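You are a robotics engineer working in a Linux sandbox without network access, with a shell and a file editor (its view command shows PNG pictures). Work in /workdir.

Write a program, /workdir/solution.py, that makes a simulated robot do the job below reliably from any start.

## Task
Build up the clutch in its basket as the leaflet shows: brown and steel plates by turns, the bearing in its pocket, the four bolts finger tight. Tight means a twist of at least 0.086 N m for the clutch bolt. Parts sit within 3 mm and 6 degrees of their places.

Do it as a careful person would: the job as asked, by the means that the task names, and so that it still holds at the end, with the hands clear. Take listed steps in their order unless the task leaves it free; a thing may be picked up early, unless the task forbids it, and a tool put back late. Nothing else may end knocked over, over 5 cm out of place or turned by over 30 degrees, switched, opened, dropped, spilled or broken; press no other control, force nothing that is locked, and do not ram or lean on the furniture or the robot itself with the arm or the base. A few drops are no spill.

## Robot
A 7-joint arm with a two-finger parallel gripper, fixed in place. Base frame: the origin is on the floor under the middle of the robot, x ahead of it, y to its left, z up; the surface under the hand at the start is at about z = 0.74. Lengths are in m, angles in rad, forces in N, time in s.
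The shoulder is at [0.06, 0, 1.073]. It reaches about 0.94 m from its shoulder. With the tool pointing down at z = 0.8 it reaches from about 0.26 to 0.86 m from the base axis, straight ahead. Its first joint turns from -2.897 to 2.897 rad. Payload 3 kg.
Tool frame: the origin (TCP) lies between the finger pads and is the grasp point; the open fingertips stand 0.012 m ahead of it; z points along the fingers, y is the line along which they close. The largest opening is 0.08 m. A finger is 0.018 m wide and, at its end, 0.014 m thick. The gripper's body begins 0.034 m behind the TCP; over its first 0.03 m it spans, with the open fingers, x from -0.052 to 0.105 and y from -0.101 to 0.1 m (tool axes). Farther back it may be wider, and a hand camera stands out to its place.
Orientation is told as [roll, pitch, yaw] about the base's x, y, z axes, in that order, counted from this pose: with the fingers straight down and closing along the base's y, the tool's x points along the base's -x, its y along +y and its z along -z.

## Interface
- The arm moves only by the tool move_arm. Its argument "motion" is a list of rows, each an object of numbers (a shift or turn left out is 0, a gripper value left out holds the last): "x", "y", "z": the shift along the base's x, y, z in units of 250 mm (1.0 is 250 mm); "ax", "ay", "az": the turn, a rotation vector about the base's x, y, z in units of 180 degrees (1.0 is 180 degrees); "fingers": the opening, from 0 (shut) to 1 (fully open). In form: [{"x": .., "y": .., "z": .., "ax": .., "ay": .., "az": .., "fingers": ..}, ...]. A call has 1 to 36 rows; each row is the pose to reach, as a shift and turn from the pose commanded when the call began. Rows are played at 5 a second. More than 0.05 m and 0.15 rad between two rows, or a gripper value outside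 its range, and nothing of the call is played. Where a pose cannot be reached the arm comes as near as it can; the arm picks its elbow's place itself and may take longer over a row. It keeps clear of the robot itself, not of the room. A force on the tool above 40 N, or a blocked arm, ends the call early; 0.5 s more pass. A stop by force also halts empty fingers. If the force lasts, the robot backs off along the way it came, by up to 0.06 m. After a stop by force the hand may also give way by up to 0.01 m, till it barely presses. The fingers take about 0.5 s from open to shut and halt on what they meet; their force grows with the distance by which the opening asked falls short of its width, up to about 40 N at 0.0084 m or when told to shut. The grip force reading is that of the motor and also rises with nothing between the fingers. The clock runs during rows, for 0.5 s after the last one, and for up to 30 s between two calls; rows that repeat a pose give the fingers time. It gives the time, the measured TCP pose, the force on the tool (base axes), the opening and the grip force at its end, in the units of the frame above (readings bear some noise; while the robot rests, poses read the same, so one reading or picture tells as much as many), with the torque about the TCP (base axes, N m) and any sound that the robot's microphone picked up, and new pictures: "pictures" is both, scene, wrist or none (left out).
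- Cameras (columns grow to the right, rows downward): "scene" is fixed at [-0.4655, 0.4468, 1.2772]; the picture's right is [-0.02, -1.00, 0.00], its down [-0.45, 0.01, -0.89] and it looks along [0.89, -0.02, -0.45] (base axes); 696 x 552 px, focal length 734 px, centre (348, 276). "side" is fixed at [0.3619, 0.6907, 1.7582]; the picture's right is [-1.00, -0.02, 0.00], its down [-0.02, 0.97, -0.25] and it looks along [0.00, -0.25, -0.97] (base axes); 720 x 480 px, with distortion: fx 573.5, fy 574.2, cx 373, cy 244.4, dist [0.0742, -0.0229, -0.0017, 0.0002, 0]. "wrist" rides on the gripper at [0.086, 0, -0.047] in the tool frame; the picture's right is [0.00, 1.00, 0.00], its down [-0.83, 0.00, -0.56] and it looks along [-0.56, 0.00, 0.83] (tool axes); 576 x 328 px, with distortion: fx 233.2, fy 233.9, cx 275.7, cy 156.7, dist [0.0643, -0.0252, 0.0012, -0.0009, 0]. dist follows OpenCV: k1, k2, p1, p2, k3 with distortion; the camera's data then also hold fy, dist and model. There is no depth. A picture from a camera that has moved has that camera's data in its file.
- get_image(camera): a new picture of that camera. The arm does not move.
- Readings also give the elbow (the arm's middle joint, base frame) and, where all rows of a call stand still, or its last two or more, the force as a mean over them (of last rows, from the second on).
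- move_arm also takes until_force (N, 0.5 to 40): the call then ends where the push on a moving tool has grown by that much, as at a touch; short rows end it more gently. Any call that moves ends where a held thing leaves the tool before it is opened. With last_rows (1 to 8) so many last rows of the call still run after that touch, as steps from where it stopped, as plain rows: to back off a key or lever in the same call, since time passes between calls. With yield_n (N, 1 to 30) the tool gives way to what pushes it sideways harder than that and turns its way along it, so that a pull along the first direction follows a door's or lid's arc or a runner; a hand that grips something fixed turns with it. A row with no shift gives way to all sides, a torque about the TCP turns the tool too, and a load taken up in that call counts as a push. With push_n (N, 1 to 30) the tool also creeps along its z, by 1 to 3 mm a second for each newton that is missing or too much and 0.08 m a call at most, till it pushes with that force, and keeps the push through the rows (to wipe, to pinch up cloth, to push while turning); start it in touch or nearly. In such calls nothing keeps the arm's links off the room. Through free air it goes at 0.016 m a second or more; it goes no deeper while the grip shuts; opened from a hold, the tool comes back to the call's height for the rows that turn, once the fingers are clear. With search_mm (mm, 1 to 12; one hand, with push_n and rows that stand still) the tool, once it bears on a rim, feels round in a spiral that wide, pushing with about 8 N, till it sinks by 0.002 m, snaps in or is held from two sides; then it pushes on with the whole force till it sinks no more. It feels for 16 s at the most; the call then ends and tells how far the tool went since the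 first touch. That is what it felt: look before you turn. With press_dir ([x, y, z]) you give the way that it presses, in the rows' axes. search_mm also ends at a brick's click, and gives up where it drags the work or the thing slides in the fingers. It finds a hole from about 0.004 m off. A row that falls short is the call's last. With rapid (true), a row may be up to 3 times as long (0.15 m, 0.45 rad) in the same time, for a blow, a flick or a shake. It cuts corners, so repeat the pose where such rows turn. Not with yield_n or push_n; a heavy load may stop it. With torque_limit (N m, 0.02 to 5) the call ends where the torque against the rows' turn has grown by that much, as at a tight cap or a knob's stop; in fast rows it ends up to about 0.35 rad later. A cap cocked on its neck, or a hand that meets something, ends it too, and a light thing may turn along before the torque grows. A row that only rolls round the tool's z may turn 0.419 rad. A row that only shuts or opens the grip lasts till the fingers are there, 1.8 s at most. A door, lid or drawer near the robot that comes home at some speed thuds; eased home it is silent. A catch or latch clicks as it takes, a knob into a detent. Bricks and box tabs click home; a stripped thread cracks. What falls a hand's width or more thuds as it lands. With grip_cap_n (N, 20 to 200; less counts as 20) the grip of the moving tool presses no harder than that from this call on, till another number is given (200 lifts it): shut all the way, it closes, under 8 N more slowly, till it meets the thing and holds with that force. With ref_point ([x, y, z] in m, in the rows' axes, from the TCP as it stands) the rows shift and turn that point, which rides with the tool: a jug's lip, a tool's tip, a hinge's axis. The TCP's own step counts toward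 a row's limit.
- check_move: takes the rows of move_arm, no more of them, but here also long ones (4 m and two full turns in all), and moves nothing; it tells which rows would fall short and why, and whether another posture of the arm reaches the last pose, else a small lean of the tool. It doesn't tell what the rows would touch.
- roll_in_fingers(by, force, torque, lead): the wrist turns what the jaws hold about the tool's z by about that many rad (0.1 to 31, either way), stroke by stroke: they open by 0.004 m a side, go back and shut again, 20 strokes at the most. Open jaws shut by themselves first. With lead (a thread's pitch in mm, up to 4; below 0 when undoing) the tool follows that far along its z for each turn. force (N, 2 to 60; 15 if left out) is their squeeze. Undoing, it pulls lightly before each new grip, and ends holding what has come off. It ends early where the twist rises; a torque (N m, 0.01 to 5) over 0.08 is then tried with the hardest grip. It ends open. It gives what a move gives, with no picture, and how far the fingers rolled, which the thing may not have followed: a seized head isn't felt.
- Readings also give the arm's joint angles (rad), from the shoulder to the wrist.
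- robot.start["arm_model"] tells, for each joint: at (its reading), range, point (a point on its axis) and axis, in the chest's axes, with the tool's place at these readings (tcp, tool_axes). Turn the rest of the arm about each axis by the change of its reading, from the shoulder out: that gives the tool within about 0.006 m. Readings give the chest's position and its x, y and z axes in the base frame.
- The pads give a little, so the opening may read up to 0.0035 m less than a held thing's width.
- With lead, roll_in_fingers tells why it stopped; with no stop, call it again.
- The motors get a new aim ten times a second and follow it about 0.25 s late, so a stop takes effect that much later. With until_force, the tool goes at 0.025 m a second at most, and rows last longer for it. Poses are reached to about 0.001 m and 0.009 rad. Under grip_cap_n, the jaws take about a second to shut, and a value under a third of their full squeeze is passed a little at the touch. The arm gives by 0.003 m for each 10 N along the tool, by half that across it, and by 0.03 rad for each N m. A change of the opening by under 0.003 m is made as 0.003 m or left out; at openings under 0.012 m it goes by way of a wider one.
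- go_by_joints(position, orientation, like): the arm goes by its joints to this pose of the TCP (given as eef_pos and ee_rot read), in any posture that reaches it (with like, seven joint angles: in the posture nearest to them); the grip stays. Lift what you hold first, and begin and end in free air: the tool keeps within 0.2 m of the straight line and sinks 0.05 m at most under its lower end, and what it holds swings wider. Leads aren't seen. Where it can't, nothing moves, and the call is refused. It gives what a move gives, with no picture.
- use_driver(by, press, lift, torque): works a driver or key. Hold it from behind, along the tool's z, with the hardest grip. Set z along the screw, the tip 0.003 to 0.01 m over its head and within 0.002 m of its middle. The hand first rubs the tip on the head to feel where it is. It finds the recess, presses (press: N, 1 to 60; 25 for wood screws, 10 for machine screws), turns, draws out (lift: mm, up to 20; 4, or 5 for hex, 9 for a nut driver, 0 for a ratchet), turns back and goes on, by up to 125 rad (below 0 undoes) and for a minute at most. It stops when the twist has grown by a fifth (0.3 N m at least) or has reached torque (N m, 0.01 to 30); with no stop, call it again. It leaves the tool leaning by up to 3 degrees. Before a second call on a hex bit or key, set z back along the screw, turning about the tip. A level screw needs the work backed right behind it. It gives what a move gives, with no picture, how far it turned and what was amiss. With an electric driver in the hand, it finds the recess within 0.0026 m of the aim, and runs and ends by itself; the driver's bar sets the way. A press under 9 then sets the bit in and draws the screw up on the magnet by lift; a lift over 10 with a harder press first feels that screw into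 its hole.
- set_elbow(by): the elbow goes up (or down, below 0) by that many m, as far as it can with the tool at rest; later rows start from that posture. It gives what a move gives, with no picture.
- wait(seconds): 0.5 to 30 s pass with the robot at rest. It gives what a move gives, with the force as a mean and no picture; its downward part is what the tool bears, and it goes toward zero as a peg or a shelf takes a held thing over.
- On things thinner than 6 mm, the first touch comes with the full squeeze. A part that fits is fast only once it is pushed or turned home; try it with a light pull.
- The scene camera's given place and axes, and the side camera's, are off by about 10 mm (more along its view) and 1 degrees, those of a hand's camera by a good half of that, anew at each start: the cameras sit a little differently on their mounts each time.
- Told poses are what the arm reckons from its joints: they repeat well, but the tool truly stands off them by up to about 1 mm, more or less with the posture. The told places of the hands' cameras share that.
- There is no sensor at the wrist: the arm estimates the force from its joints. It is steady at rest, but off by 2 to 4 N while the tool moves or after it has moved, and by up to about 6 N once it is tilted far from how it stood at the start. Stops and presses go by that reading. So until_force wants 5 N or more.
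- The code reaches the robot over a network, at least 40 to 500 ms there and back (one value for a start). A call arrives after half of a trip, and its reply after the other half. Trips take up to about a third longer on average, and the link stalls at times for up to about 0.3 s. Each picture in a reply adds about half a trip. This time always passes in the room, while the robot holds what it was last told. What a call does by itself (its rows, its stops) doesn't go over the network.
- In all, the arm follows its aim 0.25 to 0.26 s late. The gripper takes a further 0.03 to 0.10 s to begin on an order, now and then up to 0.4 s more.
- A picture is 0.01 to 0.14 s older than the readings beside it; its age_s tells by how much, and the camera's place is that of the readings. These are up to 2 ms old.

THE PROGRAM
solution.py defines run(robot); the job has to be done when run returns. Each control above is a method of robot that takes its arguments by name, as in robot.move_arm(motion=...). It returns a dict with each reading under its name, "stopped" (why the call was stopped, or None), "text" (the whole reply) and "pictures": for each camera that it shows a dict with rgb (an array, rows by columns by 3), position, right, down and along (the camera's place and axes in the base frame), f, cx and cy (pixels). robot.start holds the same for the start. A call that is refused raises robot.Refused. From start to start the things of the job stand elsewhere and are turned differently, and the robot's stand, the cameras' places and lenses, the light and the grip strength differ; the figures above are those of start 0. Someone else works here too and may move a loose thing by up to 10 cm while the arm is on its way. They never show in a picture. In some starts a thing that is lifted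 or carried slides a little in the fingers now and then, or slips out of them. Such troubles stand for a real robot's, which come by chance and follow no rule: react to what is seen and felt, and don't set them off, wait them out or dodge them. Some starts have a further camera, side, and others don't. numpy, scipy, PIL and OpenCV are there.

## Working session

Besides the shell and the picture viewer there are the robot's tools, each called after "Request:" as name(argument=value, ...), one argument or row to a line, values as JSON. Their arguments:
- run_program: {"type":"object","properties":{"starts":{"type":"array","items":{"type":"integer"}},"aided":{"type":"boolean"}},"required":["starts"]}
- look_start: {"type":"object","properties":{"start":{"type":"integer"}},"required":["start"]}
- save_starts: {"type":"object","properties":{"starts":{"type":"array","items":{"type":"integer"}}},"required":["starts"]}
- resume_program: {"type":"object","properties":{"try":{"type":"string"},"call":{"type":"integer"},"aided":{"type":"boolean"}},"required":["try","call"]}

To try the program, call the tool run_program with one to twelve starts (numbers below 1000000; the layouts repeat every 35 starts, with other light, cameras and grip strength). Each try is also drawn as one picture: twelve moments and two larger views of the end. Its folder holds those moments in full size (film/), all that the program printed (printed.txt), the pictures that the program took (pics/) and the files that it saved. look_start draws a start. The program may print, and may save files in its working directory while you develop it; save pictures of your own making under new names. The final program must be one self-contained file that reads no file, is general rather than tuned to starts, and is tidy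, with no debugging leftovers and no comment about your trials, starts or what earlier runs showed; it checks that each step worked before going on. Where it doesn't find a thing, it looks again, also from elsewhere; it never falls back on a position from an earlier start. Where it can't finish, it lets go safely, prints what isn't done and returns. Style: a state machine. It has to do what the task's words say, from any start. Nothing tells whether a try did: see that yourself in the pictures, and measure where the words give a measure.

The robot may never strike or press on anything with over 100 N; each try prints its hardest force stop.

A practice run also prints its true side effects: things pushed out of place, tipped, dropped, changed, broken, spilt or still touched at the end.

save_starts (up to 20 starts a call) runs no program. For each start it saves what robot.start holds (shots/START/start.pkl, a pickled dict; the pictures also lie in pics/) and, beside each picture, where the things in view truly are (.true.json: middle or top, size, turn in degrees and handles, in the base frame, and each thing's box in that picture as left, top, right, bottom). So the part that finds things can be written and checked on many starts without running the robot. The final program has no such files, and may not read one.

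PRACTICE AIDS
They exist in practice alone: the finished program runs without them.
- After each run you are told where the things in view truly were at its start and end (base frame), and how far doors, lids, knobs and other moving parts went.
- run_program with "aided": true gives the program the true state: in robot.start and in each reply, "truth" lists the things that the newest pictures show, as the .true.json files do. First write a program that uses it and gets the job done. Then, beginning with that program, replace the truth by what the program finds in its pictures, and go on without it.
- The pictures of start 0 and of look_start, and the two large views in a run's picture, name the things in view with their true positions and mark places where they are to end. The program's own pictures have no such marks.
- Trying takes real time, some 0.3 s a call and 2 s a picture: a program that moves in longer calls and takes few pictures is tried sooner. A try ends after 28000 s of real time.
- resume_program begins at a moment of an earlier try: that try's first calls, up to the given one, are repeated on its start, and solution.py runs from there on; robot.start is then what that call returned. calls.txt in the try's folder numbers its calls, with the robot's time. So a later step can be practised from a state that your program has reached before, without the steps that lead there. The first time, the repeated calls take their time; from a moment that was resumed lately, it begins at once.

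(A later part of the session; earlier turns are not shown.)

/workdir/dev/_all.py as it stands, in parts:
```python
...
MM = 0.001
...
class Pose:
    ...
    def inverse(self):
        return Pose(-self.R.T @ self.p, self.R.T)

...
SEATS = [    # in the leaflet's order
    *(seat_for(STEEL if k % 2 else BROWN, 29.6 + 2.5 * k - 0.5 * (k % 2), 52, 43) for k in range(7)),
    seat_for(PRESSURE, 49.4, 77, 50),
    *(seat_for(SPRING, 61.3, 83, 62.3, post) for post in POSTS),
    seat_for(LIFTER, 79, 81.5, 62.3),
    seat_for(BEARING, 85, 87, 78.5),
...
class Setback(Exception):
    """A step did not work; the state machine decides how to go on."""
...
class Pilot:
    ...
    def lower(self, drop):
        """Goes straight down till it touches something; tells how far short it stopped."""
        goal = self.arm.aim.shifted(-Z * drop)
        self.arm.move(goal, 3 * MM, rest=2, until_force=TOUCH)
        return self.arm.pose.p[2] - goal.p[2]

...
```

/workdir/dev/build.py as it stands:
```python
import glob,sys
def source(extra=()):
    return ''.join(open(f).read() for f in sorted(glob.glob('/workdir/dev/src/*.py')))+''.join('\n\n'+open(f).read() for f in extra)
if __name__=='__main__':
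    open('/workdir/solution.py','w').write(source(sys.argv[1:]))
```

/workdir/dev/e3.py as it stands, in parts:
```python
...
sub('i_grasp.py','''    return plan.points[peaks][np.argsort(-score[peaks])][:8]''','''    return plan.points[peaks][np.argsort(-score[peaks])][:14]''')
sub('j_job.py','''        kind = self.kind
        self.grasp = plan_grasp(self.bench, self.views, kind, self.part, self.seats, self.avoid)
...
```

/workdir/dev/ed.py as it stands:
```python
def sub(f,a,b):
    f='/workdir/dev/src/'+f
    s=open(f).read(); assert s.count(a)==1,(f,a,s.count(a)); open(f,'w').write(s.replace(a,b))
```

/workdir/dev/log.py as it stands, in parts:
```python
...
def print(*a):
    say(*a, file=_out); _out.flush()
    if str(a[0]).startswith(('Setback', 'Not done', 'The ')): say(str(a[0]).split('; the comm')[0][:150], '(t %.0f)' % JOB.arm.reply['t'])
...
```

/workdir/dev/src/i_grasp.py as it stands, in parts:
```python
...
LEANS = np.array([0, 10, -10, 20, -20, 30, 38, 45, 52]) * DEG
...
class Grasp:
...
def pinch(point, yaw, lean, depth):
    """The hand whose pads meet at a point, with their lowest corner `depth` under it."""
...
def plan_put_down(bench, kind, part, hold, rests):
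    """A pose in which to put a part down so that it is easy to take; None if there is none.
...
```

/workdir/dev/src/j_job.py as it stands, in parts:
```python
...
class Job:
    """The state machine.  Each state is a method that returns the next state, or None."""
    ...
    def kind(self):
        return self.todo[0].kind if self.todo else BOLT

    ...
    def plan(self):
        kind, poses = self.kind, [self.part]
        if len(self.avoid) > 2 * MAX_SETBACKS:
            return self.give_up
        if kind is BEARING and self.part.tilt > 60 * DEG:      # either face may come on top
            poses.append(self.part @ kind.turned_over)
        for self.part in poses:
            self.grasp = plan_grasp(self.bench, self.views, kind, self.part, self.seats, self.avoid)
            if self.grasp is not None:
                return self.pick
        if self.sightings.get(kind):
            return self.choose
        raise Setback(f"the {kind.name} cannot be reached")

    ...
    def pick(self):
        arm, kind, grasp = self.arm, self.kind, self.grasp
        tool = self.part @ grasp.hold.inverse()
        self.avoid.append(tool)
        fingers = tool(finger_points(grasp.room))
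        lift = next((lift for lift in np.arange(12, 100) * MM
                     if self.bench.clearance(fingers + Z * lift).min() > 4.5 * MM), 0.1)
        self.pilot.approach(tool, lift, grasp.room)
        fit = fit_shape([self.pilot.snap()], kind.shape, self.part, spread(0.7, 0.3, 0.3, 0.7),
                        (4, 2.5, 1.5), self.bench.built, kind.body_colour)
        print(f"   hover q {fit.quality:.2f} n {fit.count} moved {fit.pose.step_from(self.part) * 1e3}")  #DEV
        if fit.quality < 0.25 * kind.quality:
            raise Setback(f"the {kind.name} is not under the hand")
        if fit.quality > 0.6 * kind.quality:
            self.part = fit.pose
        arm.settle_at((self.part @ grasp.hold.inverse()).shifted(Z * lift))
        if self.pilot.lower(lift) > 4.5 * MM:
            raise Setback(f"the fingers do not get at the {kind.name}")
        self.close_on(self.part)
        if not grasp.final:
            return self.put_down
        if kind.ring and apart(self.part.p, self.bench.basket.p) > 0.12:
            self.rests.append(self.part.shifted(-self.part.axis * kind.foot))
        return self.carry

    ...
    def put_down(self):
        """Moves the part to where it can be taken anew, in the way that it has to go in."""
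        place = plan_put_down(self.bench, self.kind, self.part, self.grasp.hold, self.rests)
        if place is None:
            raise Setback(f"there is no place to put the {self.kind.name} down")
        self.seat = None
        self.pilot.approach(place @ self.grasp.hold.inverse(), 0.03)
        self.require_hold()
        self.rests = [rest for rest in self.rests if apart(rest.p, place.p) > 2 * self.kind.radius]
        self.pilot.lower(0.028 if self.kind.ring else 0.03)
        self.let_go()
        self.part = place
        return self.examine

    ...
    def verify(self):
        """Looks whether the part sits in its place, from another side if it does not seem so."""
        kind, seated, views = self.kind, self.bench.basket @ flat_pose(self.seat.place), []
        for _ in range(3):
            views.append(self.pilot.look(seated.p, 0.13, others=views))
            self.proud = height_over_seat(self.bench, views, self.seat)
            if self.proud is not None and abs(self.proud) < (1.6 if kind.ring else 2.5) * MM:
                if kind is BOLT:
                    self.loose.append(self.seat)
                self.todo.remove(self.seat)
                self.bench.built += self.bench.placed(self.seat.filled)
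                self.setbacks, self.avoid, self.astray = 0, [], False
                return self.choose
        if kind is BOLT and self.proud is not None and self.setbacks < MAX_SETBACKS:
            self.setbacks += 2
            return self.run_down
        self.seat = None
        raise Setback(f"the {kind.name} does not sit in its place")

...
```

```bash
cd /workdir/dev; cat src/i_grasp.py; cat log.py dl.sh lg.sh t14.py t7.py t3.py
```

```text
# ---------------------------------------------------------------- planning

LEANS = np.array([0, 10, -10, 20, -20, 30, 38, 45, 52]) * DEG
MOST_LEAN = 80 * DEG       # of a hand just above the bench
DETOUR = 3.0       # the cost of putting a part down and taking it anew


@dataclass
class Grasp:
    hold: Pose         # the part's pose in tool axes
    room: float        # the opening on the way in
    width: float       # the opening at which the fingers meet the part
    cost: float
    final: bool        # whether it is exact enough to set the part in


def pinch(point, yaw, lean, depth):
    """The hand whose pads meet at a point, with their lowest corner `depth` under it."""
    slant, side, R = max(abs(lean), 1e-3), 1 if lean >= 0 else -1, hand_turn(yaw, lean)
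    near = -depth * np.tan(slant)
    far = min(depth / np.tan(slant), FINGER_WIDTH / np.cos(slant) + near)
    corner = point - depth * Z + side * level(yaw) * (near + far) / 2
    return Pose(corner - R @ [-side * FINGER_WIDTH / 2, 0, FINGERTIP], R)


def upright_grasps(kind):
    """Grasps from above, on a part that stands or lies flat."""
    turns = 8 if kind is LIFTER else 16 if kind.ring else 24
    for k, lean, rise in itertools.product(range(turns), LEANS, (0, 1.5, 3)):
        yaw, aligned = 2 * np.pi * k / turns, k * kind.symmetry % turns == 0
        room, width, final = kind.room, kind.width, True
        if kind.ring:
            final = aligned and lean == 0
            width = width if final else 42 * MM
        elif kind is LIFTER:       # between its arms, or else over their ends
            room, width, final = (room, width, abs(lean) < 15 * DEG) if aligned else (0.078, 0.068, True)
        shifts = (0,) if lean < 35 * DEG else (0, 5, 10, 15) if kind.ring else (0, 3)
        if kind is BEARING and lean == 0:
            shifts = 0, 4, -4, 8, -8, 11, -11
        for shift in shifts:
            point = Z * (kind.tips + (rise + 4) * MM) + level(yaw) * shift * MM
            cost = 2 * abs(lean) + 0.3 * rise ** 2 + 0.3 * abs(shift) + 0.5 * (not aligned)
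            yield Grasp(pinch(point, yaw, lean, 4 * MM).inverse(), room, width, cost,
                        final and (kind.ring or abs(shift) < 5))


def lying_grasps(kind, part, floor):
    """Grasps on a slender part that lies on its side: to stand it up, or only to move it."""
    towards, points = heading(part.axis), part(kind.shape.points)
    ground = max(floor, points[:, 2].min() - MM)
    thick = part(Z * (5 * MM if kind is BOLT else 0))
    for rise in (0, 2.5):
        depth = thick[2] - ground - (1.5 + rise) * MM
        for lean in (-12 * DEG, -20 * DEG):
            tool = pinch(part(Z * 7.5 * MM), towards + np.pi, lean, depth)
            yield Grasp(tool.inverse() @ part, kind.room, kind.width, abs(lean) + 0.4 * rise, True)
        for k, lean, shift in itertools.product(range(24), LEANS[:7], (0, 4, -4, 7, -7)):
            yaw = towards + k * 15 * DEG
            closing = level(yaw + np.pi / 2)
            extent = (points - thick) @ closing
            point = thick + closing * (extent.max() + extent.min()) / 2 + level(yaw) * shift * MM
            cost = abs(lean) + 0.4 * rise + 0.025 * shift ** 2 + abs(np.sin(k * 30 * DEG)) \
                + 0.5 * abs(np.sin(k * 15 * DEG))
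            yield Grasp(pinch(point, yaw, lean, depth).inverse() @ part, np.ptp(extent) + 6 * MM,
                        np.ptp(extent), cost, False)


def righting_lean(hold):
    """The lean of the hand at which the part that it holds is level and face up."""
    return wrap(np.arctan2(hold.axis[0], -hold.axis[2]) - 150 * DEG) + 150 * DEG


def righting_grasps(kind, part):
    """Grasps on a flat part that is on edge or face down, with which it can be tipped face up."""
    middle = -Z * kind.foot / 2
    if kind is LIFTER:        # by an arm, from which it can hang
        holds = [(part(middle + 0.88 * post), part.R @ np.cross(Z, unit(post))) for post in POSTS]
        room, width = 28 * MM, 18.5 * MM
    else:
        holds = [(part(middle), unit(np.cross(Z, part.axis)))]
        room, width = kind.room, kind.width
    for (point, across), side, lean, depth in itertools.product(
            holds, (1, -1), np.array([-25, -20, -10, 0, 20]) * DEG, (1.8, 4, 8)):
        hand = pinch(ORIGIN, heading(side * across) - np.pi / 2, lean, depth * MM)
        hold = (Pose(point, swing(hand.R[:, 1], side * across)) @ hand).inverse() @ part
        short = max(righting_lean(hold) - MOST_LEAN, 0)
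        if short < 85 * DEG:
            cost = 2 * short + lean + 1 / depth + 3 * abs(across[2]) + (hold.p[0] > 0.01)
            yield Grasp(hold, room, width, cost, False)


def obstruction(bench, tool, opening, views, rack=None):
    """The cost of what may be in the way of the hand; infinite where something surely is."""
    body, fingers = tool(HAND_BODY), tool(finger_points(opening))
    if min(body[:, 2].min() - 0.01, fingers[:, 2].min() - 0.6 * MM) < bench.height \
            or bench.distance(body).min() < 4 * MM \
            or bench.distance(fingers, bench.built).min() < 1.2 * MM:
        return np.inf
    body, fingers = (points[points[:, 2] < bench.height + CLUTTER] for points in (body, fingers))
    doubt = np.sum(1 - bench.emptiness(body[None])) * 3 if len(body) else 0
    if len(fingers):
        unseen = 1 - bench.emptiness(fingers[None], views)[0]
        if rack is not None:
            gap = np.min([np.ones(len(fingers))] + [s.distance(fingers) for s in rack], axis=0)
            unseen *= np.clip(1 - gap / (1.5 * MM), 0, 3)
        doubt += np.sum(unseen)
    return 8 * doubt / (doubt + 4) + doubt / 20


def twist_cost(tool):
    """Prefers the middle of the last joint's range, and a level hand that comes from the right."""
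    twist, lean = twist_of(tool), angle_between(tool.axis, -Z)
    if lean < 65 * DEG:
        return 0.1 * abs(twist - 45 * DEG) + 0.5 * (not within_reach(tool, 8 * MM))
    return abs(twist + 80 * DEG) if twist < -45 * DEG or lean < 82 * DEG else np.inf


def plan_release(bench, seats, hold, opening, margin):
    """The cheapest way to set a held part in: cost, seat, and its pose when it is let go."""
    choices, points = [], np.vstack([HAND_BODY, finger_points(opening)])
    for rank, seat in enumerate(seats):
        turns = seat.kind.symmetry or 24
        for k in range(turns):
            part = bench.basket @ flat_pose(seat.place, 2 * np.pi * k / turns)
            tool = part @ hold.inverse()
            threaded = seat.kind is BOLT and seat is not BORE
            if within_reach(tool) and not (threaded and angle_between(tool.axis, -Z) > 5 * DEG):
                choices.append((twist_cost(tool) + 0.5 * rank, seat, part, tool))
    best = np.inf, None, None
    for cost, seat, part, tool in sorted(choices, key=lambda choice: choice[0]):
        if cost >= best[0]:
            break
        solids = bench.placed(seat.obstacles)
        for lift in np.arange(0, seat.guided - seat.place[2] - margin, MM):
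            placed = tool(points) + Z * lift
            gap = min(bench.distance(placed, solids).min(), placed[:, 2].min() - bench.height - 0.022)
            if gap > margin:
                beside = min(solid.distance(placed).min() for solid in solids[-len(POSTS):])
                total = cost + 0.03 * lift / MM + 0.2 * max(3 - beside / MM, 0)
                if total < best[0]:
                    best = total, seat, part.shifted(Z * lift)
                break
    return best


def plan_grasp(bench, views, kind, part, seats, avoid):
    """The cheapest grasp on a part that is unlike those to avoid; None if there is none."""
    if kind.slender and part.tilt > 45 * DEG:
        grasps = list(lying_grasps(kind, part, bench.height))
    else:
        grasps = list(upright_grasps(kind)) if part.tilt < 75 * DEG else []
        if kind in (LIFTER, BEARING) and part.tilt > 35 * DEG:
            grasps += righting_grasps(kind, part)
    choices = []
    for grasp in grasps:
        tool = part @ grasp.hold.inverse()
        if within_reach(tool):
            tried = sum(length(tool.step_from(other) / spread(10, 10, 15, 15)) < 1 for other in avoid)
            cost = grasp.cost + twist_cost(tool) + 1.5 * tried + DETOUR * (not grasp.final)
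            choices.append((cost, grasp, tool))
    rack = find_rack(bench, views, part) if kind.ring else None
    least, best = np.inf, None
    for cost, grasp, tool in sorted(choices, key=lambda choice: choice[0]):
        if cost >= least:
            break
        openings = (grasp.room, grasp.width) if kind.ring else (grasp.room,)
        if kind is not PRESSURE:
            cost += max(obstruction(bench, tool, opening, views, rack) for opening in openings)
        elif obstruction(bench, tool, grasp.room, views) == np.inf:
            continue
        if grasp.final and cost < least:
            fitting = plan_release(bench, seats, grasp.hold, max(openings), MM)[0]
            grasp.final = fitting < np.inf
            cost += fitting if grasp.final else DETOUR
        if cost < least:
            least, best = cost, grasp
    if best is not None:  #DEV
        tool = part @ best.hold.inverse()  #DEV
        print(f"   grasp cost {least:.2f} own {best.cost:.2f} final {best.final} twist {twist_of(tool) / DEG:.0f} lean {angle_between(tool.axis, -Z) / DEG:.0f} r {apart(tool.p, SHOULDER) * 1e3:.0f} yaw {wrap(heading(-tool.R[:, 0]) - bench.basket.yaw) / DEG:.0f} room {best.room * 1e3:.0f} obstruction {obstruction(bench, tool, best.room, views, rack):.2f} tips {(tool(finger_points(best.room))[:, 2].min() - bench.height) * 1e3:.1f}")  #DEV
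    return best


def free_places(bench, radius):
    """Points of the bench with nothing around them, in easy reach; the best first."""
    plan = Plan(bench.basket, 0.2, 0.2, 3 * MM)
    layers = [bench.emptiness(plan.points + Z * height * MM) for height in (2, 7, 12, 20)]
    bare = ndimage.median_filter(np.min(layers, axis=0), 3) > 0.5
    room = ndimage.distance_transform_edt(np.pad(bare, 1))[1:-1, 1:-1] * plan.cell - radius
    score = np.minimum(room, 0.03) - np.maximum(apart(plan.points, SHOULDER) - 0.68, 0) \
        + 0.2 * np.minimum(length(plan.local), 0.14)
    peaks = (score == ndimage.maximum_filter(score, 9)) & (room > 0)
    return plan.points[peaks][np.argsort(-score[peaks])][:14]


def rest_postures(kind, part, hold):
    """How a held part may be left: demerit, turn, height over the bench, and the room it needs.

    What the hand cannot bring level is stood so that it tips face up.
    """
    lean = righting_lean(hold)
    if kind.slender and part.tilt > 45 * DEG:
        yield 0, part.R, part.p[2] - part(kind.shape.points)[:, 2].min(), 0.02
    elif kind in (LIFTER, BEARING) and lean > 56 * DEG:
        for most in MOST_LEAN - np.array([0, 5, 10]) * DEG:
            hand = Pose(ORIGIN, hand_turn(0, min(lean - 45 * DEG, most)))
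            pose = hand @ hold
            lowest = min(pose(kind.shape.points)[:, 2].min(),
                         hand(HAND_BODY)[:, 2].min() - CLUTTER - 3 * MM)
            yield 10 * pose.tilt, pose.R, pose.p[2] - lowest, 0.02
    else:
        yield 0, turn(Z * part.yaw), kind.foot, kind.radius + 0.008


def places_to_put(bench, kind, part, hold, rests):
    """Poses in which a held part may be left, with their demerit.  Plates fit where plates lay."""
    angles = np.arange(-180, 180, 45 if kind.ring else 15) * DEG
    for demerit, R, height, room in rest_postures(kind, part, hold):
        for (rank, place), angle in itertools.product(enumerate(free_places(bench, room)), angles):
            yield (demerit + 0.4 * rank + kind.ring * (1 + 0.5 * abs(angle)),
                   Pose([*place[:2], bench.height + height], turn(Z * angle) @ R))
    for rest, angle in itertools.product(rests if kind.ring else [], angles):
        pose = Pose(rest(Z * kind.foot), swing(part.axis, rest.axis) @ part.R)
        yield 5 * rest.tilt + 0.5 * abs(angle), pose.spun(angle)


def plan_put_down(bench, kind, part, hold, rests):
    """A pose in which to put a part down so that it is easy to take; None if there is none.

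    It should be near, and not across the basket.
    """
    least, best = np.inf, None
    for cost, pose in places_to_put(bench, kind, part, hold, rests):
        hands = [pose @ hold.inverse()]
        if kind.slender and pose.tilt > 45 * DEG:
            hands.append(pinch(pose.p, heading(pose.axis) + np.pi, -12 * DEG, 5 * MM))
            cost += 3 * twist_cost(hands[1])
        way = np.linspace(part.p, pose.p, 20)
        cost += twist_cost(hands[0]) + 5 * apart(part.p, pose.p)
        cost += 2 * (apart(way, bench.basket.p).min() < 0.06 + kind.radius / 2)
        if cost < least and all(within_reach(hand) and bench.has_room(hand(HAND_BODY))
                                for hand in hands):
            least, best = cost, pose
    return best
import pickle, time, traceback
LOG = []; T0 = time.time()
_out = open('log.txt', 'w')
say = print
def print(*a):
    say(*a, file=_out); _out.flush()
    if str(a[0]).startswith(('Setback', 'Not done', 'The ')): say(str(a[0]).split('; the comm')[0][:150], '(t %.0f)' % JOB.arm.reply['t'])
_view, _play = Arm.view, Arm.play
def _logged_view(self, in_hand=False):
    r = self.robot.get_image(camera="wrist")
    picture = r["pictures"]["wrist"]
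    jpg = cv2.imencode('.jpg', picture['rgb'], [cv2.IMWRITE_JPEG_QUALITY, 95, cv2.IMWRITE_JPEG_SAMPLING_FACTOR, cv2.IMWRITE_JPEG_SAMPLING_FACTOR_444])[1]
    LOG.append(dict(picture, rgb=None, jpg=jpg, p=self.pose.p, R=self.pose.R, w=self.opening, truth=r.get('truth'), q=self.reply['joint angles'], t=self.reply['t'], mount=(self.mount.p, self.mount.R),
                    hold=in_hand and (JOB.kind.name, JOB.grasp.hold.p, JOB.grasp.hold.R)))
    print('   [view %d]' % (len(LOG) - 1))
    return View(picture, Pose() if in_hand else self.pose, self.opening, self.mount)
def _logged_play(self, poses, opening=None, **options):
    stop = _play(self, poses, opening, **options)
    r = self.reply
    print('   [t %.1f real %.0f n%d p %s err %s F %s w %.1f g %.0f %s %s]' % (r['t'], time.time() - T0, len(poses), np.round(self.pose.p * 1e3, 1), np.round(self.pose.step_from(poses[-1]) * 1e3, 1), r['ft_force'] + r['ft_torque'][2:], self.opening * 1e3, r['grasp_force'], stop or '', {k: v for k, v in r.items() if k not in KEYS and k != 'mean force'} or ''))
    return stop
KEYS = {'stopped', 'text', 't', 'eef_pos', 'ee_rot', 'ft_force', 'ft_torque', 'gripper_width', 'grasp_force', 'joint angles', 'elbow', 'chest position', 'chest axes', 'pictures', 'truth', "joints allow a turn about the tool's z of", 'arm_model', 'stops so far'}
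Arm.view, Arm.play = _logged_view, _logged_play
MIDDLE = {'brown plate': -1.5, 'steel plate': -1, 'pressure plate': 4, 'spring': 0, 'lifter plate': -3, 'bearing': -5, 'bolt': -0.9}
def _truth_of(job):
    truth = LOG[-1]['truth']
    if not truth: return
    truth = truth if isinstance(truth, list) else sum((list(v) for v in truth.values()), [])
    mid = job.held(Z * MIDDLE[job.kind.name] * MM)
    near = min(truth, key=lambda x: length(np.array(x['centre']) - mid) + (job.kind.name.split()[0].replace('brown', 'friction') not in x['name']))
    d = np.array(near['centre']) - mid
    if length(d) < 0.02: print('   truly', job.kind.name, 'off', job.arm.pose.R.T @ d * 1e3, 'tilt', near.get('tilt', 0), 'thought %.0f' % (job.held.tilt / DEG))
_check_hold = Job.check_hold
def check_hold(self):
    self.arm.view(in_hand=True); _truth_of(self)
    return _check_hold(self)
Job.check_hold = check_hold
np.set_printoptions(suppress=True, linewidth=200, precision=2)
def dump(extra=None):
    pickle.dump(dict(views=LOG, extra=extra), open('log.pkl', 'wb'))
def run(robot):
    global JOB
    JOB = job = Job(robot)
    t0 = time.time()
    try:
        job.run()
    except Exception:
        print(traceback.format_exc()); say(traceback.format_exc()[-600:])
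    finally:
        print('real time %.0f' % (time.time() - t0))
        dump(job.bench and (job.bench.basket.p, job.bench.basket.yaw, job.arm.mount.p, job.arm.mount.R))
#!/bin/bash
# dl.sh RUN : drop log
awk '/^DROP/{on=1} /\[view/{gsub(/[^0-9]/,""); v=$0; next} on&&/^DROP|TRUTH (search|examine)|stray|Setback|grasp cost|^put_down|measure .* q 0\.[5-9]|hover|seated/{ if ($0~/TRUTH search|grasp cost/) print $0" #"v; else print}' /workdir/runs/$1/log.txt | grep -v 'for a test\|does not sit\|seated' | sed 's/  */ /g; s/ plate//; s/TRUTH \(search_basket\|examine\) \(lifter\|release bearing\|pressure\|clutch [a-z]*\)/T/; s/obstruction/ob/; s/grasp cost/G/; s/ own [^ ]*//; s/ moved.*//' | cut -c1-120
#!/bin/bash
# lg.sh RUN : condensed log
r=$(ls -d /workdir/runs/$1* | awk '{print length, $0}' | sort -n | head -1 | cut -d' ' -f2)
grep -v -E '^   \[(t|view) ' $r/log.txt | grep -v -E '^(choose|examine|carry|check_hold|set_in|verify) t' | sed 's/  */ /g'
from t7 import *
import time,re,_all,sys
out=[]
_all.print=lambda a:out.append(a) if 'grasp' in a else None
for s in map(int,sys.argv[1:]) if sys.argv[1:] else RUNS:
    bench=bench_of(s); print(s); rests=[]
    for k in (BROWN,STEEL,PRESSURE,SPRING,LIFTER,BEARING,BOLT):
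      P=sight(bench,k,sum(x.kind is k for x in SEATS))
      seats=[x for x in SEATS if x.kind is k]; seats=seats if k is SPRING else [seats[0],BORE] if k is BOLT else seats[:1]
      for p in P:
        V=sorted([v for v in bench.overview if v.shows(v.project(p.p[None]))[0]],key=lambda v:length(v.camera.p-p.p))[:3]
        t0=time.time(); g=plan_grasp(bench,V,k,p,seats,[]); dt=time.time()-t0
        x=''
        if g and not g.final:
            q=plan_put_down(bench,k,p,g.hold,rests); x='-> '+(str((bench.basket.inverse()(q.p)[:2]*1e3).round()) if q else 'NONE')
        elif g and k.ring: rests.append(p.shifted(-p.axis*k.foot))
        if not g or not g.final or float(out[-1].split()[2])>1.5 or dt>2:
          print('  ',k.name[:6],(bench.basket.inverse()(p.p)[:2]*1e3).round(),'t%.0f'%(p.tilt/DEG),out[-1][14:].replace('obstruction','ob') if g else 'NONE',x,'%.1fs'%dt)
from t3 import *
RUNS={12:'018_start12',15:'018_start15',1:'019_start1',3:'019_start3',4:'019_start4',9:'019_start9',18:'019_start18',24:'019_start24',27:'019_start27',33:'019_start33'}
def bench_of(s):
    V,b=load(RUNS[s]); bench=Bench(b); bench.overview=V[-6:]; bench.find_ends(); return bench
if __name__=='__main__':
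  ims=[]
  for s in RUNS:
    bench=bench_of(s)
    plan=Plan(bench.basket.shifted(Z*.011),.27,.3,1.5*MM)
    acc=0;W=0
    for v in bench.overview:
        px=v.project(plan.points); seen=v.shows(px)
        w=seen*(unit(v.camera.p-plan.points)[...,2].clip(0)**24)+1e-20
        acc=acc+v.sample(v.smooth,px)*w[...,None]*(95/np.exp(v.reference[1]));W=W+w
    im=np.clip(acc/W[...,None],0,255).astype(np.uint8)[::-1,::-1].copy()
    cv2.putText(im,str(s),(3,18),0,.6,(255,255,0),2); ims.append(im)
  save('a',grid(ims,4))
from S import *
def load(run):
    d=pickle.load(open(sorted(glob.glob('/workdir/runs/'+run+'*'),key=len)[0]+'/log.pkl','rb'))
    L=unpack(d)['views']; return [mkview(p,Pose(*p['mount'])) for p in L], flat_pose(d['extra'][0],d['extra'][1])
if __name__=='__main__':
    V,basket=load('012'); sh=bolt_shape(); ims=[]
    hold = Pose([0, 0, 0.012 - 0.0045 + 0.0105], hand_turn(0))
    for i,g in [(0,basket@flat_pose([0,-.002,.085])),(1,basket@flat_pose([0,-.002,.085])),(2,basket@flat_pose([0,-.002,.085])),(3,V[3].tool@hold),(4,V[4].tool@hold),(5,V[5].tool@hold),(6,basket@flat_pose(POSTS[0]+Z*.084)),(7,basket@flat_pose(POSTS[0]+Z*.083))]:
        f=fit_shape([V[i]],sh,g,spread(1.5,1.5,2,.1))
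        print(i,f.pose.step_from(g)*1e3,f.quality,f.count)
        V[i].rgb=255*(V[i].rgb/255)**.6
        ims.append(draw(V[i],[(sh,g),(sh,f.pose)],6,420))
    save('a',grid(ims,4))
```

```bash
cd /workdir/dev; ./lg.sh 029_start17 | cut -c1-150 | sed -n 1,200p | grep -n -v 'seated\|face\|hold same\|off by\|part at\|truly\|in hand\|hover' | sed -n 1,75p
```

```text
1:find_basket t 0
2:survey t 31
3: measure brown plate q 0.74 at [-163.19 -0.15 13.06] tilt 0.5
4: measure brown plate q 0.78 at [120.74 221.75 12.78] tilt 0.6
5: measure brown plate q 0.74 at [-12.43 221.96 12.41] tilt 0.3
6: measure brown plate q 0.81 at [-145.34 221.88 13.16] tilt 0.4
7: measure brown plate q 0.14 at [ 65.09 -208.99 13.03] tilt 0.2
8: measure brown plate q 0.16 at [-102.78 -211.88 3.11] tilt 0.2
9: measure brown plate q 0.17 at [-63.63 276.94 13.02] tilt 0.0
10: measure brown plate q 0.80 at [-163.43 -0.48 12.81] tilt 0.3
11:plan t 72
12: rack 0.35 at [-146.46 -0.5 0. ] yaw 90
13: grasp cost 1.21 own 0.00 final True twist 78 lean 0 r 405 yaw 98 room 31 obstruction 0.00 tips 7.2
14:pick t 72
16: release at [ 0. 0. 49.6], twist 76 lean 0 w 42.8
24: measure steel plate q 0.86 at [ -14.05 -224.36 11.6 ] tilt 0.1
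25: measure steel plate q 0.81 at [-172.19 -204.27 7.33] tilt 7.4
26: measure steel plate q 0.85 at [ 142.97 -232.94 10.13] tilt 10.4
27: measure steel plate q 0.46 at [162.75 -3.79 5.5 ] tilt 0.1
28: measure steel plate q 0.12 at [ 207.27 -190.89 2.45] tilt 0.2
29: measure steel plate q 0.13 at [ 214.05 -220.86 11.87] tilt 0.1
30: measure steel plate q 0.13 at [ -58.98 -284.33 11.58] tilt 0.1
31: measure steel plate q 0.88 at [-172.6 -204.17 7.91] tilt 7.6
32:plan t 120
33: rack 0.56 at [-113.22 -225.46 0. ] yaw -0
34: grasp cost 4.57 own 1.02 final False twist 18 lean 2 r 380 yaw 7 room 26 obstruction 0.00 tips 5.0
35:pick t 120
37:put_down t 140
38: measure steel plate q 0.85 at [-164. -1.44 12.25] tilt 0.3
39:plan t 161
40: rack 0.27 at [-148.09 -0.4 0. ] yaw 90
41: grasp cost 4.47 own 1.37 final False twist -12 lean 20 r 405 yaw 7 room 26 obstruction 0.00 tips 8.2
42:pick t 161
44:put_down t 178
45: measure steel plate q 0.80 at [ 53.56 126.11 2.75] tilt 0.2
46:plan t 200
47: measure steel plate q 0.86 at [ -14.55 -224.3 12.26] tilt 0.1
48:plan t 213
49: rack 0.28 at [ -88.8 -226.33 0. ] yaw -0
50: grasp cost 0.69 own 0.00 final True twist 102 lean 0 r 539 yaw 92 room 26 obstruction 0.00 tips 6.7
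51:pick t 213
53: release at [ 0. 0. 49.6], twist 76 lean 0 w 36.0
61: measure brown plate q 0.81 at [-145.5 222. 13.17] tilt 0.2
62:plan t 269
63: rack 0.53 at [-117.93 221.97 0. ] yaw -0
64: grasp cost 0.51 own 0.00 final True twist 48 lean 0 r 536 yaw 90 room 31 obstruction 0.00 tips 7.6
65:pick t 269
67: release at [ 0. 0. 49.6], twist 76 lean 0 w 42.5
75: measure steel plate q 0.87 at [ 142.72 -233.2 10.63] tilt 10.4
76:plan t 316
77: rack 0.67 at [ 68.48 -226.75 0. ] yaw -0
78: grasp cost 3.87 own 0.67 final True twist 54 lean 10 r 697 yaw 46 room 26 obstruction 0.07 tips 1.6
79:pick t 316
81:Setback: the steel plate is not under the hand
82:recover t 322
83:survey t 326
84: measure steel plate q 0.89 at [ 53.7 126.05 2.2 ] tilt 0.2
85: measure steel plate q 0.77 at [ 179.38 -244.64 7.01] tilt 7.1
86: measure steel plate q 0.46 at [162.15 -3.84 4.68] tilt 0.2
87: measure steel plate q 0.13 at [ 201.94 -170. 11.75] tilt 0.1
88: measure steel plate q 0.07 at [-217.17 -209.11 1.8 ] tilt 0.0
89: measure steel plate q 0.65 at [ 179.47 -244.67 6.87] tilt 7.0
90: measure steel plate q 0.15 at [-13.06 165.93 12.27] tilt 0.2
91: measure steel plate q 0.87 at [ 53.73 125.79 2.27] tilt 0.2
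92: TRUTH examine steel plate [ 0. 0. 30.] tilt 0
93:plan t 370
94: measure steel plate q 0.89 at [ 179.47 -244.67 7.64] tilt 7.3
95: TRUTH examine steel plate [ 0. 0. 30.] tilt 0
96:plan t 384
97: rack 0.38 at [ 107.36 -227.62 0. ] yaw -3
98: grasp cost 1.34 own 0.67 final True twist 9 lean 7 r 734 yaw 0 room 26 obstruction 0.00 tips 1.9
99:pick t 384
101: release at [ 0. 0. 48.6], twist 76 lean 0 w 36.0
109: measure brown plate q 0.76 at [119.99 221.47 13.17] tilt 0.6
110: measure brown plate q 0.74 at [-12.93 221.83 12.91] tilt 0.5
```

```bash
cd /workdir/dev; ./lg.sh 029_start26 | cut -c1-150 | sed -n 1,36p; cat top.py sheet.py ed.py resume.py done.py
```

```text
find_basket t 0
survey t 26
 measure brown plate q 0.81 at [126.07 159.39 8.6 ] tilt 7.5
 measure brown plate q 0.72 at [-129.63 -5.39 12.48] tilt 0.6
 measure brown plate q 0.77 at [-12.33 218.63 12.8 ] tilt 0.4
 measure brown plate q 0.78 at [-149.43 220.97 12.14] tilt 0.7
 measure brown plate q 0.23 at [ 62.67 207.53 3.03] tilt 0.1
 measure brown plate q 0.17 at [111.39 208.59 2.9 ] tilt 0.0
 measure brown plate q 0.17 at [-59.3 274.39 3.04] tilt 0.0
 measure brown plate q 0.81 at [-129.87 -5.83 13.04] tilt 0.1
plan t 55
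 rack 0.35 at [-146.84 -1.61 0. ] yaw -90
 grasp cost 4.16 own 1.05 final False twist -22 lean 30 r 500 yaw -1 room 31 obstruction 0.00 tips 7.5
pick t 55
 hover q 0.74 n 127 moved [-0.6 -0.24 0.1 1.44 -2.41 -0.24]
put_down t 73
Setback: there is no place to put the brown plate down
recover t 73
put_down t 76
Setback: there is no place to put the brown plate down
recover t 76
put_down t 79
Setback: there is no place to put the brown plate down
recover t 79
put_down t 82
Setback: there is no place to put the brown plate down
recover t 82
put_down t 84
Setback: there is no place to put the brown plate down
recover t 84
put_down t 87
Setback: there is no place to put the brown plate down
recover t 87
put_down t 90
Setback: there is no place to put the brown plate down
recover t 90
# top.py RUN:nth_survey ... : top-down mosaic of surveys
from t3 import *
import re,sys
_c={}
def loadc(run):
    if run not in _c: _c[run]=load(run)
    return _c[run]
def survey_bench(run,n):
    V,basket=loadc(run); bench=Bench(basket)
    log=open('/workdir/runs/%s/log.txt'%run).read()
    m=list(re.finditer(r'survey t (\d+)\n(.*?)(choose|recover) t',log,re.S))[n]
    idx=[int(i) for i in re.findall(r'\[view (\d+)\]',m.group(2))]
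    bench.overview=[V[i] for i in idx]; bench.find_ends(); bench.idx=idx; return bench
def mosaic(bench,cell=1*MM):
    plan=Plan(bench.basket.shifted(Z*.008),.27,.3,cell); acc=0;W=0
    for v in bench.overview:
        px=v.project(plan.points); seen=v.shows(px)
        w=seen*(unit(v.camera.p-plan.points)[...,2].clip(0)**24)+1e-20
        acc=acc+v.sample(v.smooth,px)*w[...,None]*(95/np.exp(v.reference[1]));W=W+w
    return np.clip(acc/W[...,None],0,255).astype(np.uint8)[::-1,::-1].copy()
if __name__=='__main__':
    ims=[]
    for a in sys.argv[1:]:
        run,n=a.split(':'); b=survey_bench(run,int(n)); print(a,b.idx); im=mosaic(b); cv2.putText(im,a,(3,18),0,.6,(255,255,0),2); ims.append(im)
    save('a',grid(ims,min(3,len(ims))))
from common import *
import sys
run=sorted(glob.glob('/workdir/runs/*'))[-1] if sys.argv[1]=='-' else glob.glob('/workdir/runs/'+sys.argv[1])[0]
L=unpack(pickle.load(open(run+'/log.pkl','rb')))['views']
idx=[]
for a in sys.argv[2].split(','):
    idx+=list(range(*map(int,a.split(':')))) if ':' in a else [int(a)]
k=float(sys.argv[3]) if len(sys.argv)>3 else 1
box=list(map(int,sys.argv[4].split(','))) if len(sys.argv)>4 else [0,0,576,328]
ims=[]
for i in idx:
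    if i>=len(L): break
    im=L[i]['rgb'][box[1]:box[3],box[0]:box[2]]; im=np.clip(up(im,k)*min(1.6,100/np.median(L[i]['rgb'][...,1])),0,255).astype(np.uint8)
    cv2.putText(im,str(i),(3,18),0,.6,(255,255,0),2); ims.append(im)
save('a',grid(ims,min(len(ims),max(1,1750//ims[0].shape[1]))))
def sub(f,a,b):
    f='/workdir/dev/src/'+f
    s=open(f).read(); assert s.count(a)==1,(f,a,s.count(a)); open(f,'w').write(s.replace(a,b))
_run = run
def run(robot):
    r = robot.wait(seconds=0.5)
    r['pictures'] = robot.get_image(camera='wrist')['pictures']
    class R:
        start = r
        def __getattr__(self, k): return getattr(robot, k)
    global SEATS
    _init = Job.__init__
    def init(self, robot):
        _init(self, robot); self.todo = self.todo[DONE:UNTIL]
    Job.__init__ = init
    _run(R())
DONE, UNTIL = 14, 15
```

```bash
cd /workdir/dev; python3 top.py 029_start26:0 029_start17:0 029_start16:0
```

```text
029_start26:0 [7, 8, 9, 10, 11, 12]
029_start17:0 [7, 8, 9, 10, 11, 12]
029_start16:0 [7, 8, 9, 10, 11, 12]
```

View /workdir/v/a.png

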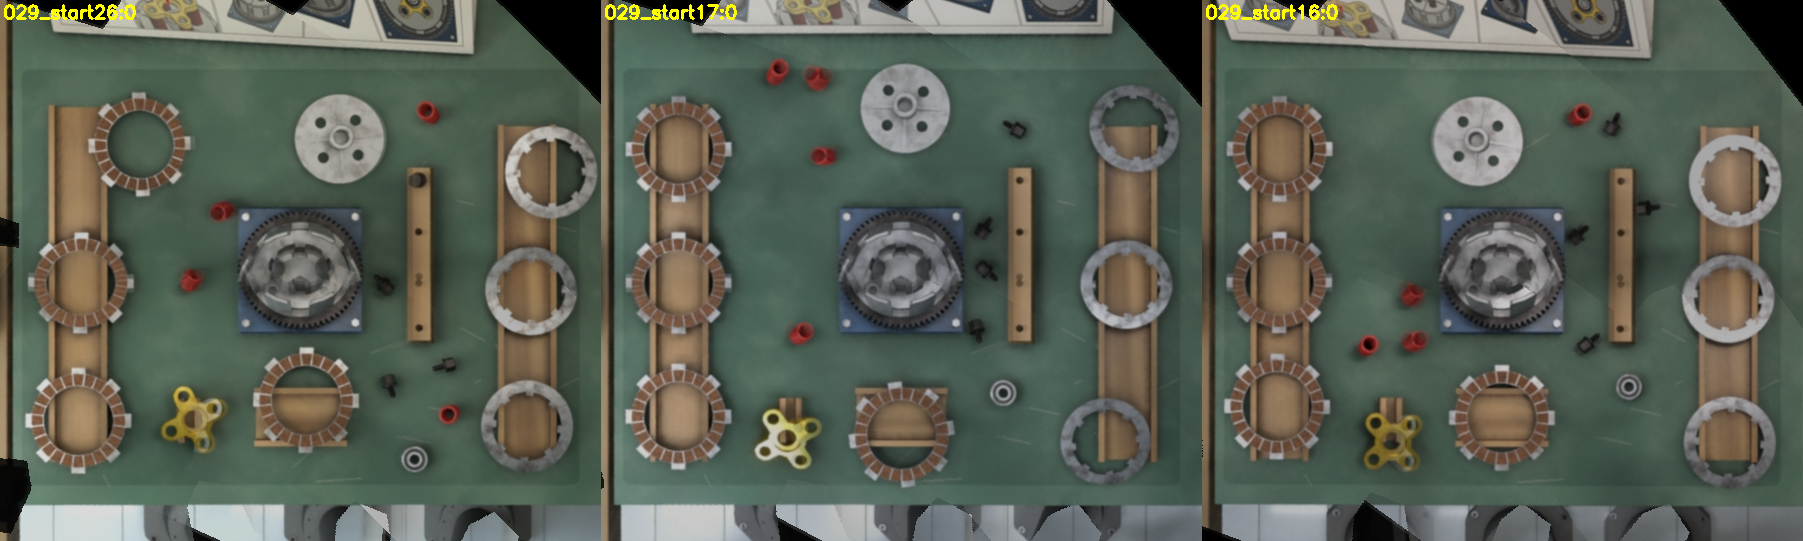

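```bash
cd /workdir/dev; cat > e4.py <<'EOF'
from ed import sub
sub('j_job.py','''                self.setbacks, self.avoid, self.astray = 0, [], False
''','''                self.seat, self.setbacks, self.avoid, self.astray = None, 0, [], False
''')
sub('i_grasp.py','''    final: bool        # whether it is exact enough to set the part in
''','''    final: bool        # whether it is exact enough to set the part in
    press: float = 0   # how much further the tips go, to rest on what the part lies on
''')
sub('i_grasp.py','''    for k, lean, rise in itertools.product(range(turns), LEANS, (0, 1.5, 3)):
''','''    depths = [(0, 0, 0), (1.5, 0.7, 0), (3, 2.7, 0)]         # rise, cost, press
    if kind.ring:
        depths[2] = 7.5 - kind.foot / MM, 1.5, 3.5 * MM
    for k, lean, (rise, risk, press) in itertools.product(range(turns), LEANS, depths):
''')
sub('i_grasp.py','''            cost = 2 * abs(lean) + 0.3 * rise ** 2 + 0.3 * abs(shift) + 0.5 * (not aligned)
            yield Grasp(pinch(point, yaw, lean, 4 * MM).inverse(), room, width, cost,
                        final and (kind.ring or abs(shift) < 5))
''','''            cost = 2 * abs(lean) + risk + 0.3 * abs(shift) + 0.5 * (not aligned)
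            yield Grasp(pinch(point, yaw, lean, 4 * MM).inverse(), room, width, cost,
                        final and (kind.ring or abs(shift) < 5), press)
''')
sub('j_job.py','''        if self.pilot.lower(lift) > 4.5 * MM:
''','''        if self.pilot.lower(lift + grasp.press) > 4.5 * MM:
''')
sub('j_job.py','''        place = plan_put_down(self.bench, self.kind, self.part, self.grasp.hold, self.rests)
        if place is None:
            raise Setback(f"there is no place to put the {self.kind.name} down")
        self.seat = None
''','''        place = plan_put_down(self.bench, self.kind, self.part, self.grasp.hold, self.rests)
        place, self.seat = place or self.part, None
''')
sub('j_job.py','''            if self.grasp is not None:
                return self.pick
''','''            if self.grasp is not None and (self.grasp.final or plan_put_down(
                    self.bench, kind, self.part, self.grasp.hold, self.rests)):
                return self.pick
''')
EOF
python3 e4.py
cat > press.py <<'EOF'
# test: every plate is first put on the bare bench (if there is room), and always taken with the press grasp
_ug = upright_grasps
def upright_grasps(kind):
    for g in _ug(kind):
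        if not kind.ring or g.press: yield g
_pick = Job.pick
MOVED = set()
def pick(self):
    nxt = _pick(self)
    key = len(self.todo)
    if self.kind.ring and key not in MOVED and self.grasp.final:
        MOVED.add(key)
        if plan_put_down(self.bench, self.kind, self.part, self.grasp.hold, []):
            self.rests = []
            print('   TEST bare bench')
            return self.put_down
    return nxt
Job.pick = pick
_choose = Job.choose
def choose(self):
    if len(SEATS) - len(self.todo) >= 7: return self.finish
    return _choose(self)
Job.choose = choose
EOF
python3 build.py log.py press.py; python3 -c "import sys; sys.path.insert(0,'/workdir'); import solution"; rm -f ../log.txt
```

```text
(no output)
```

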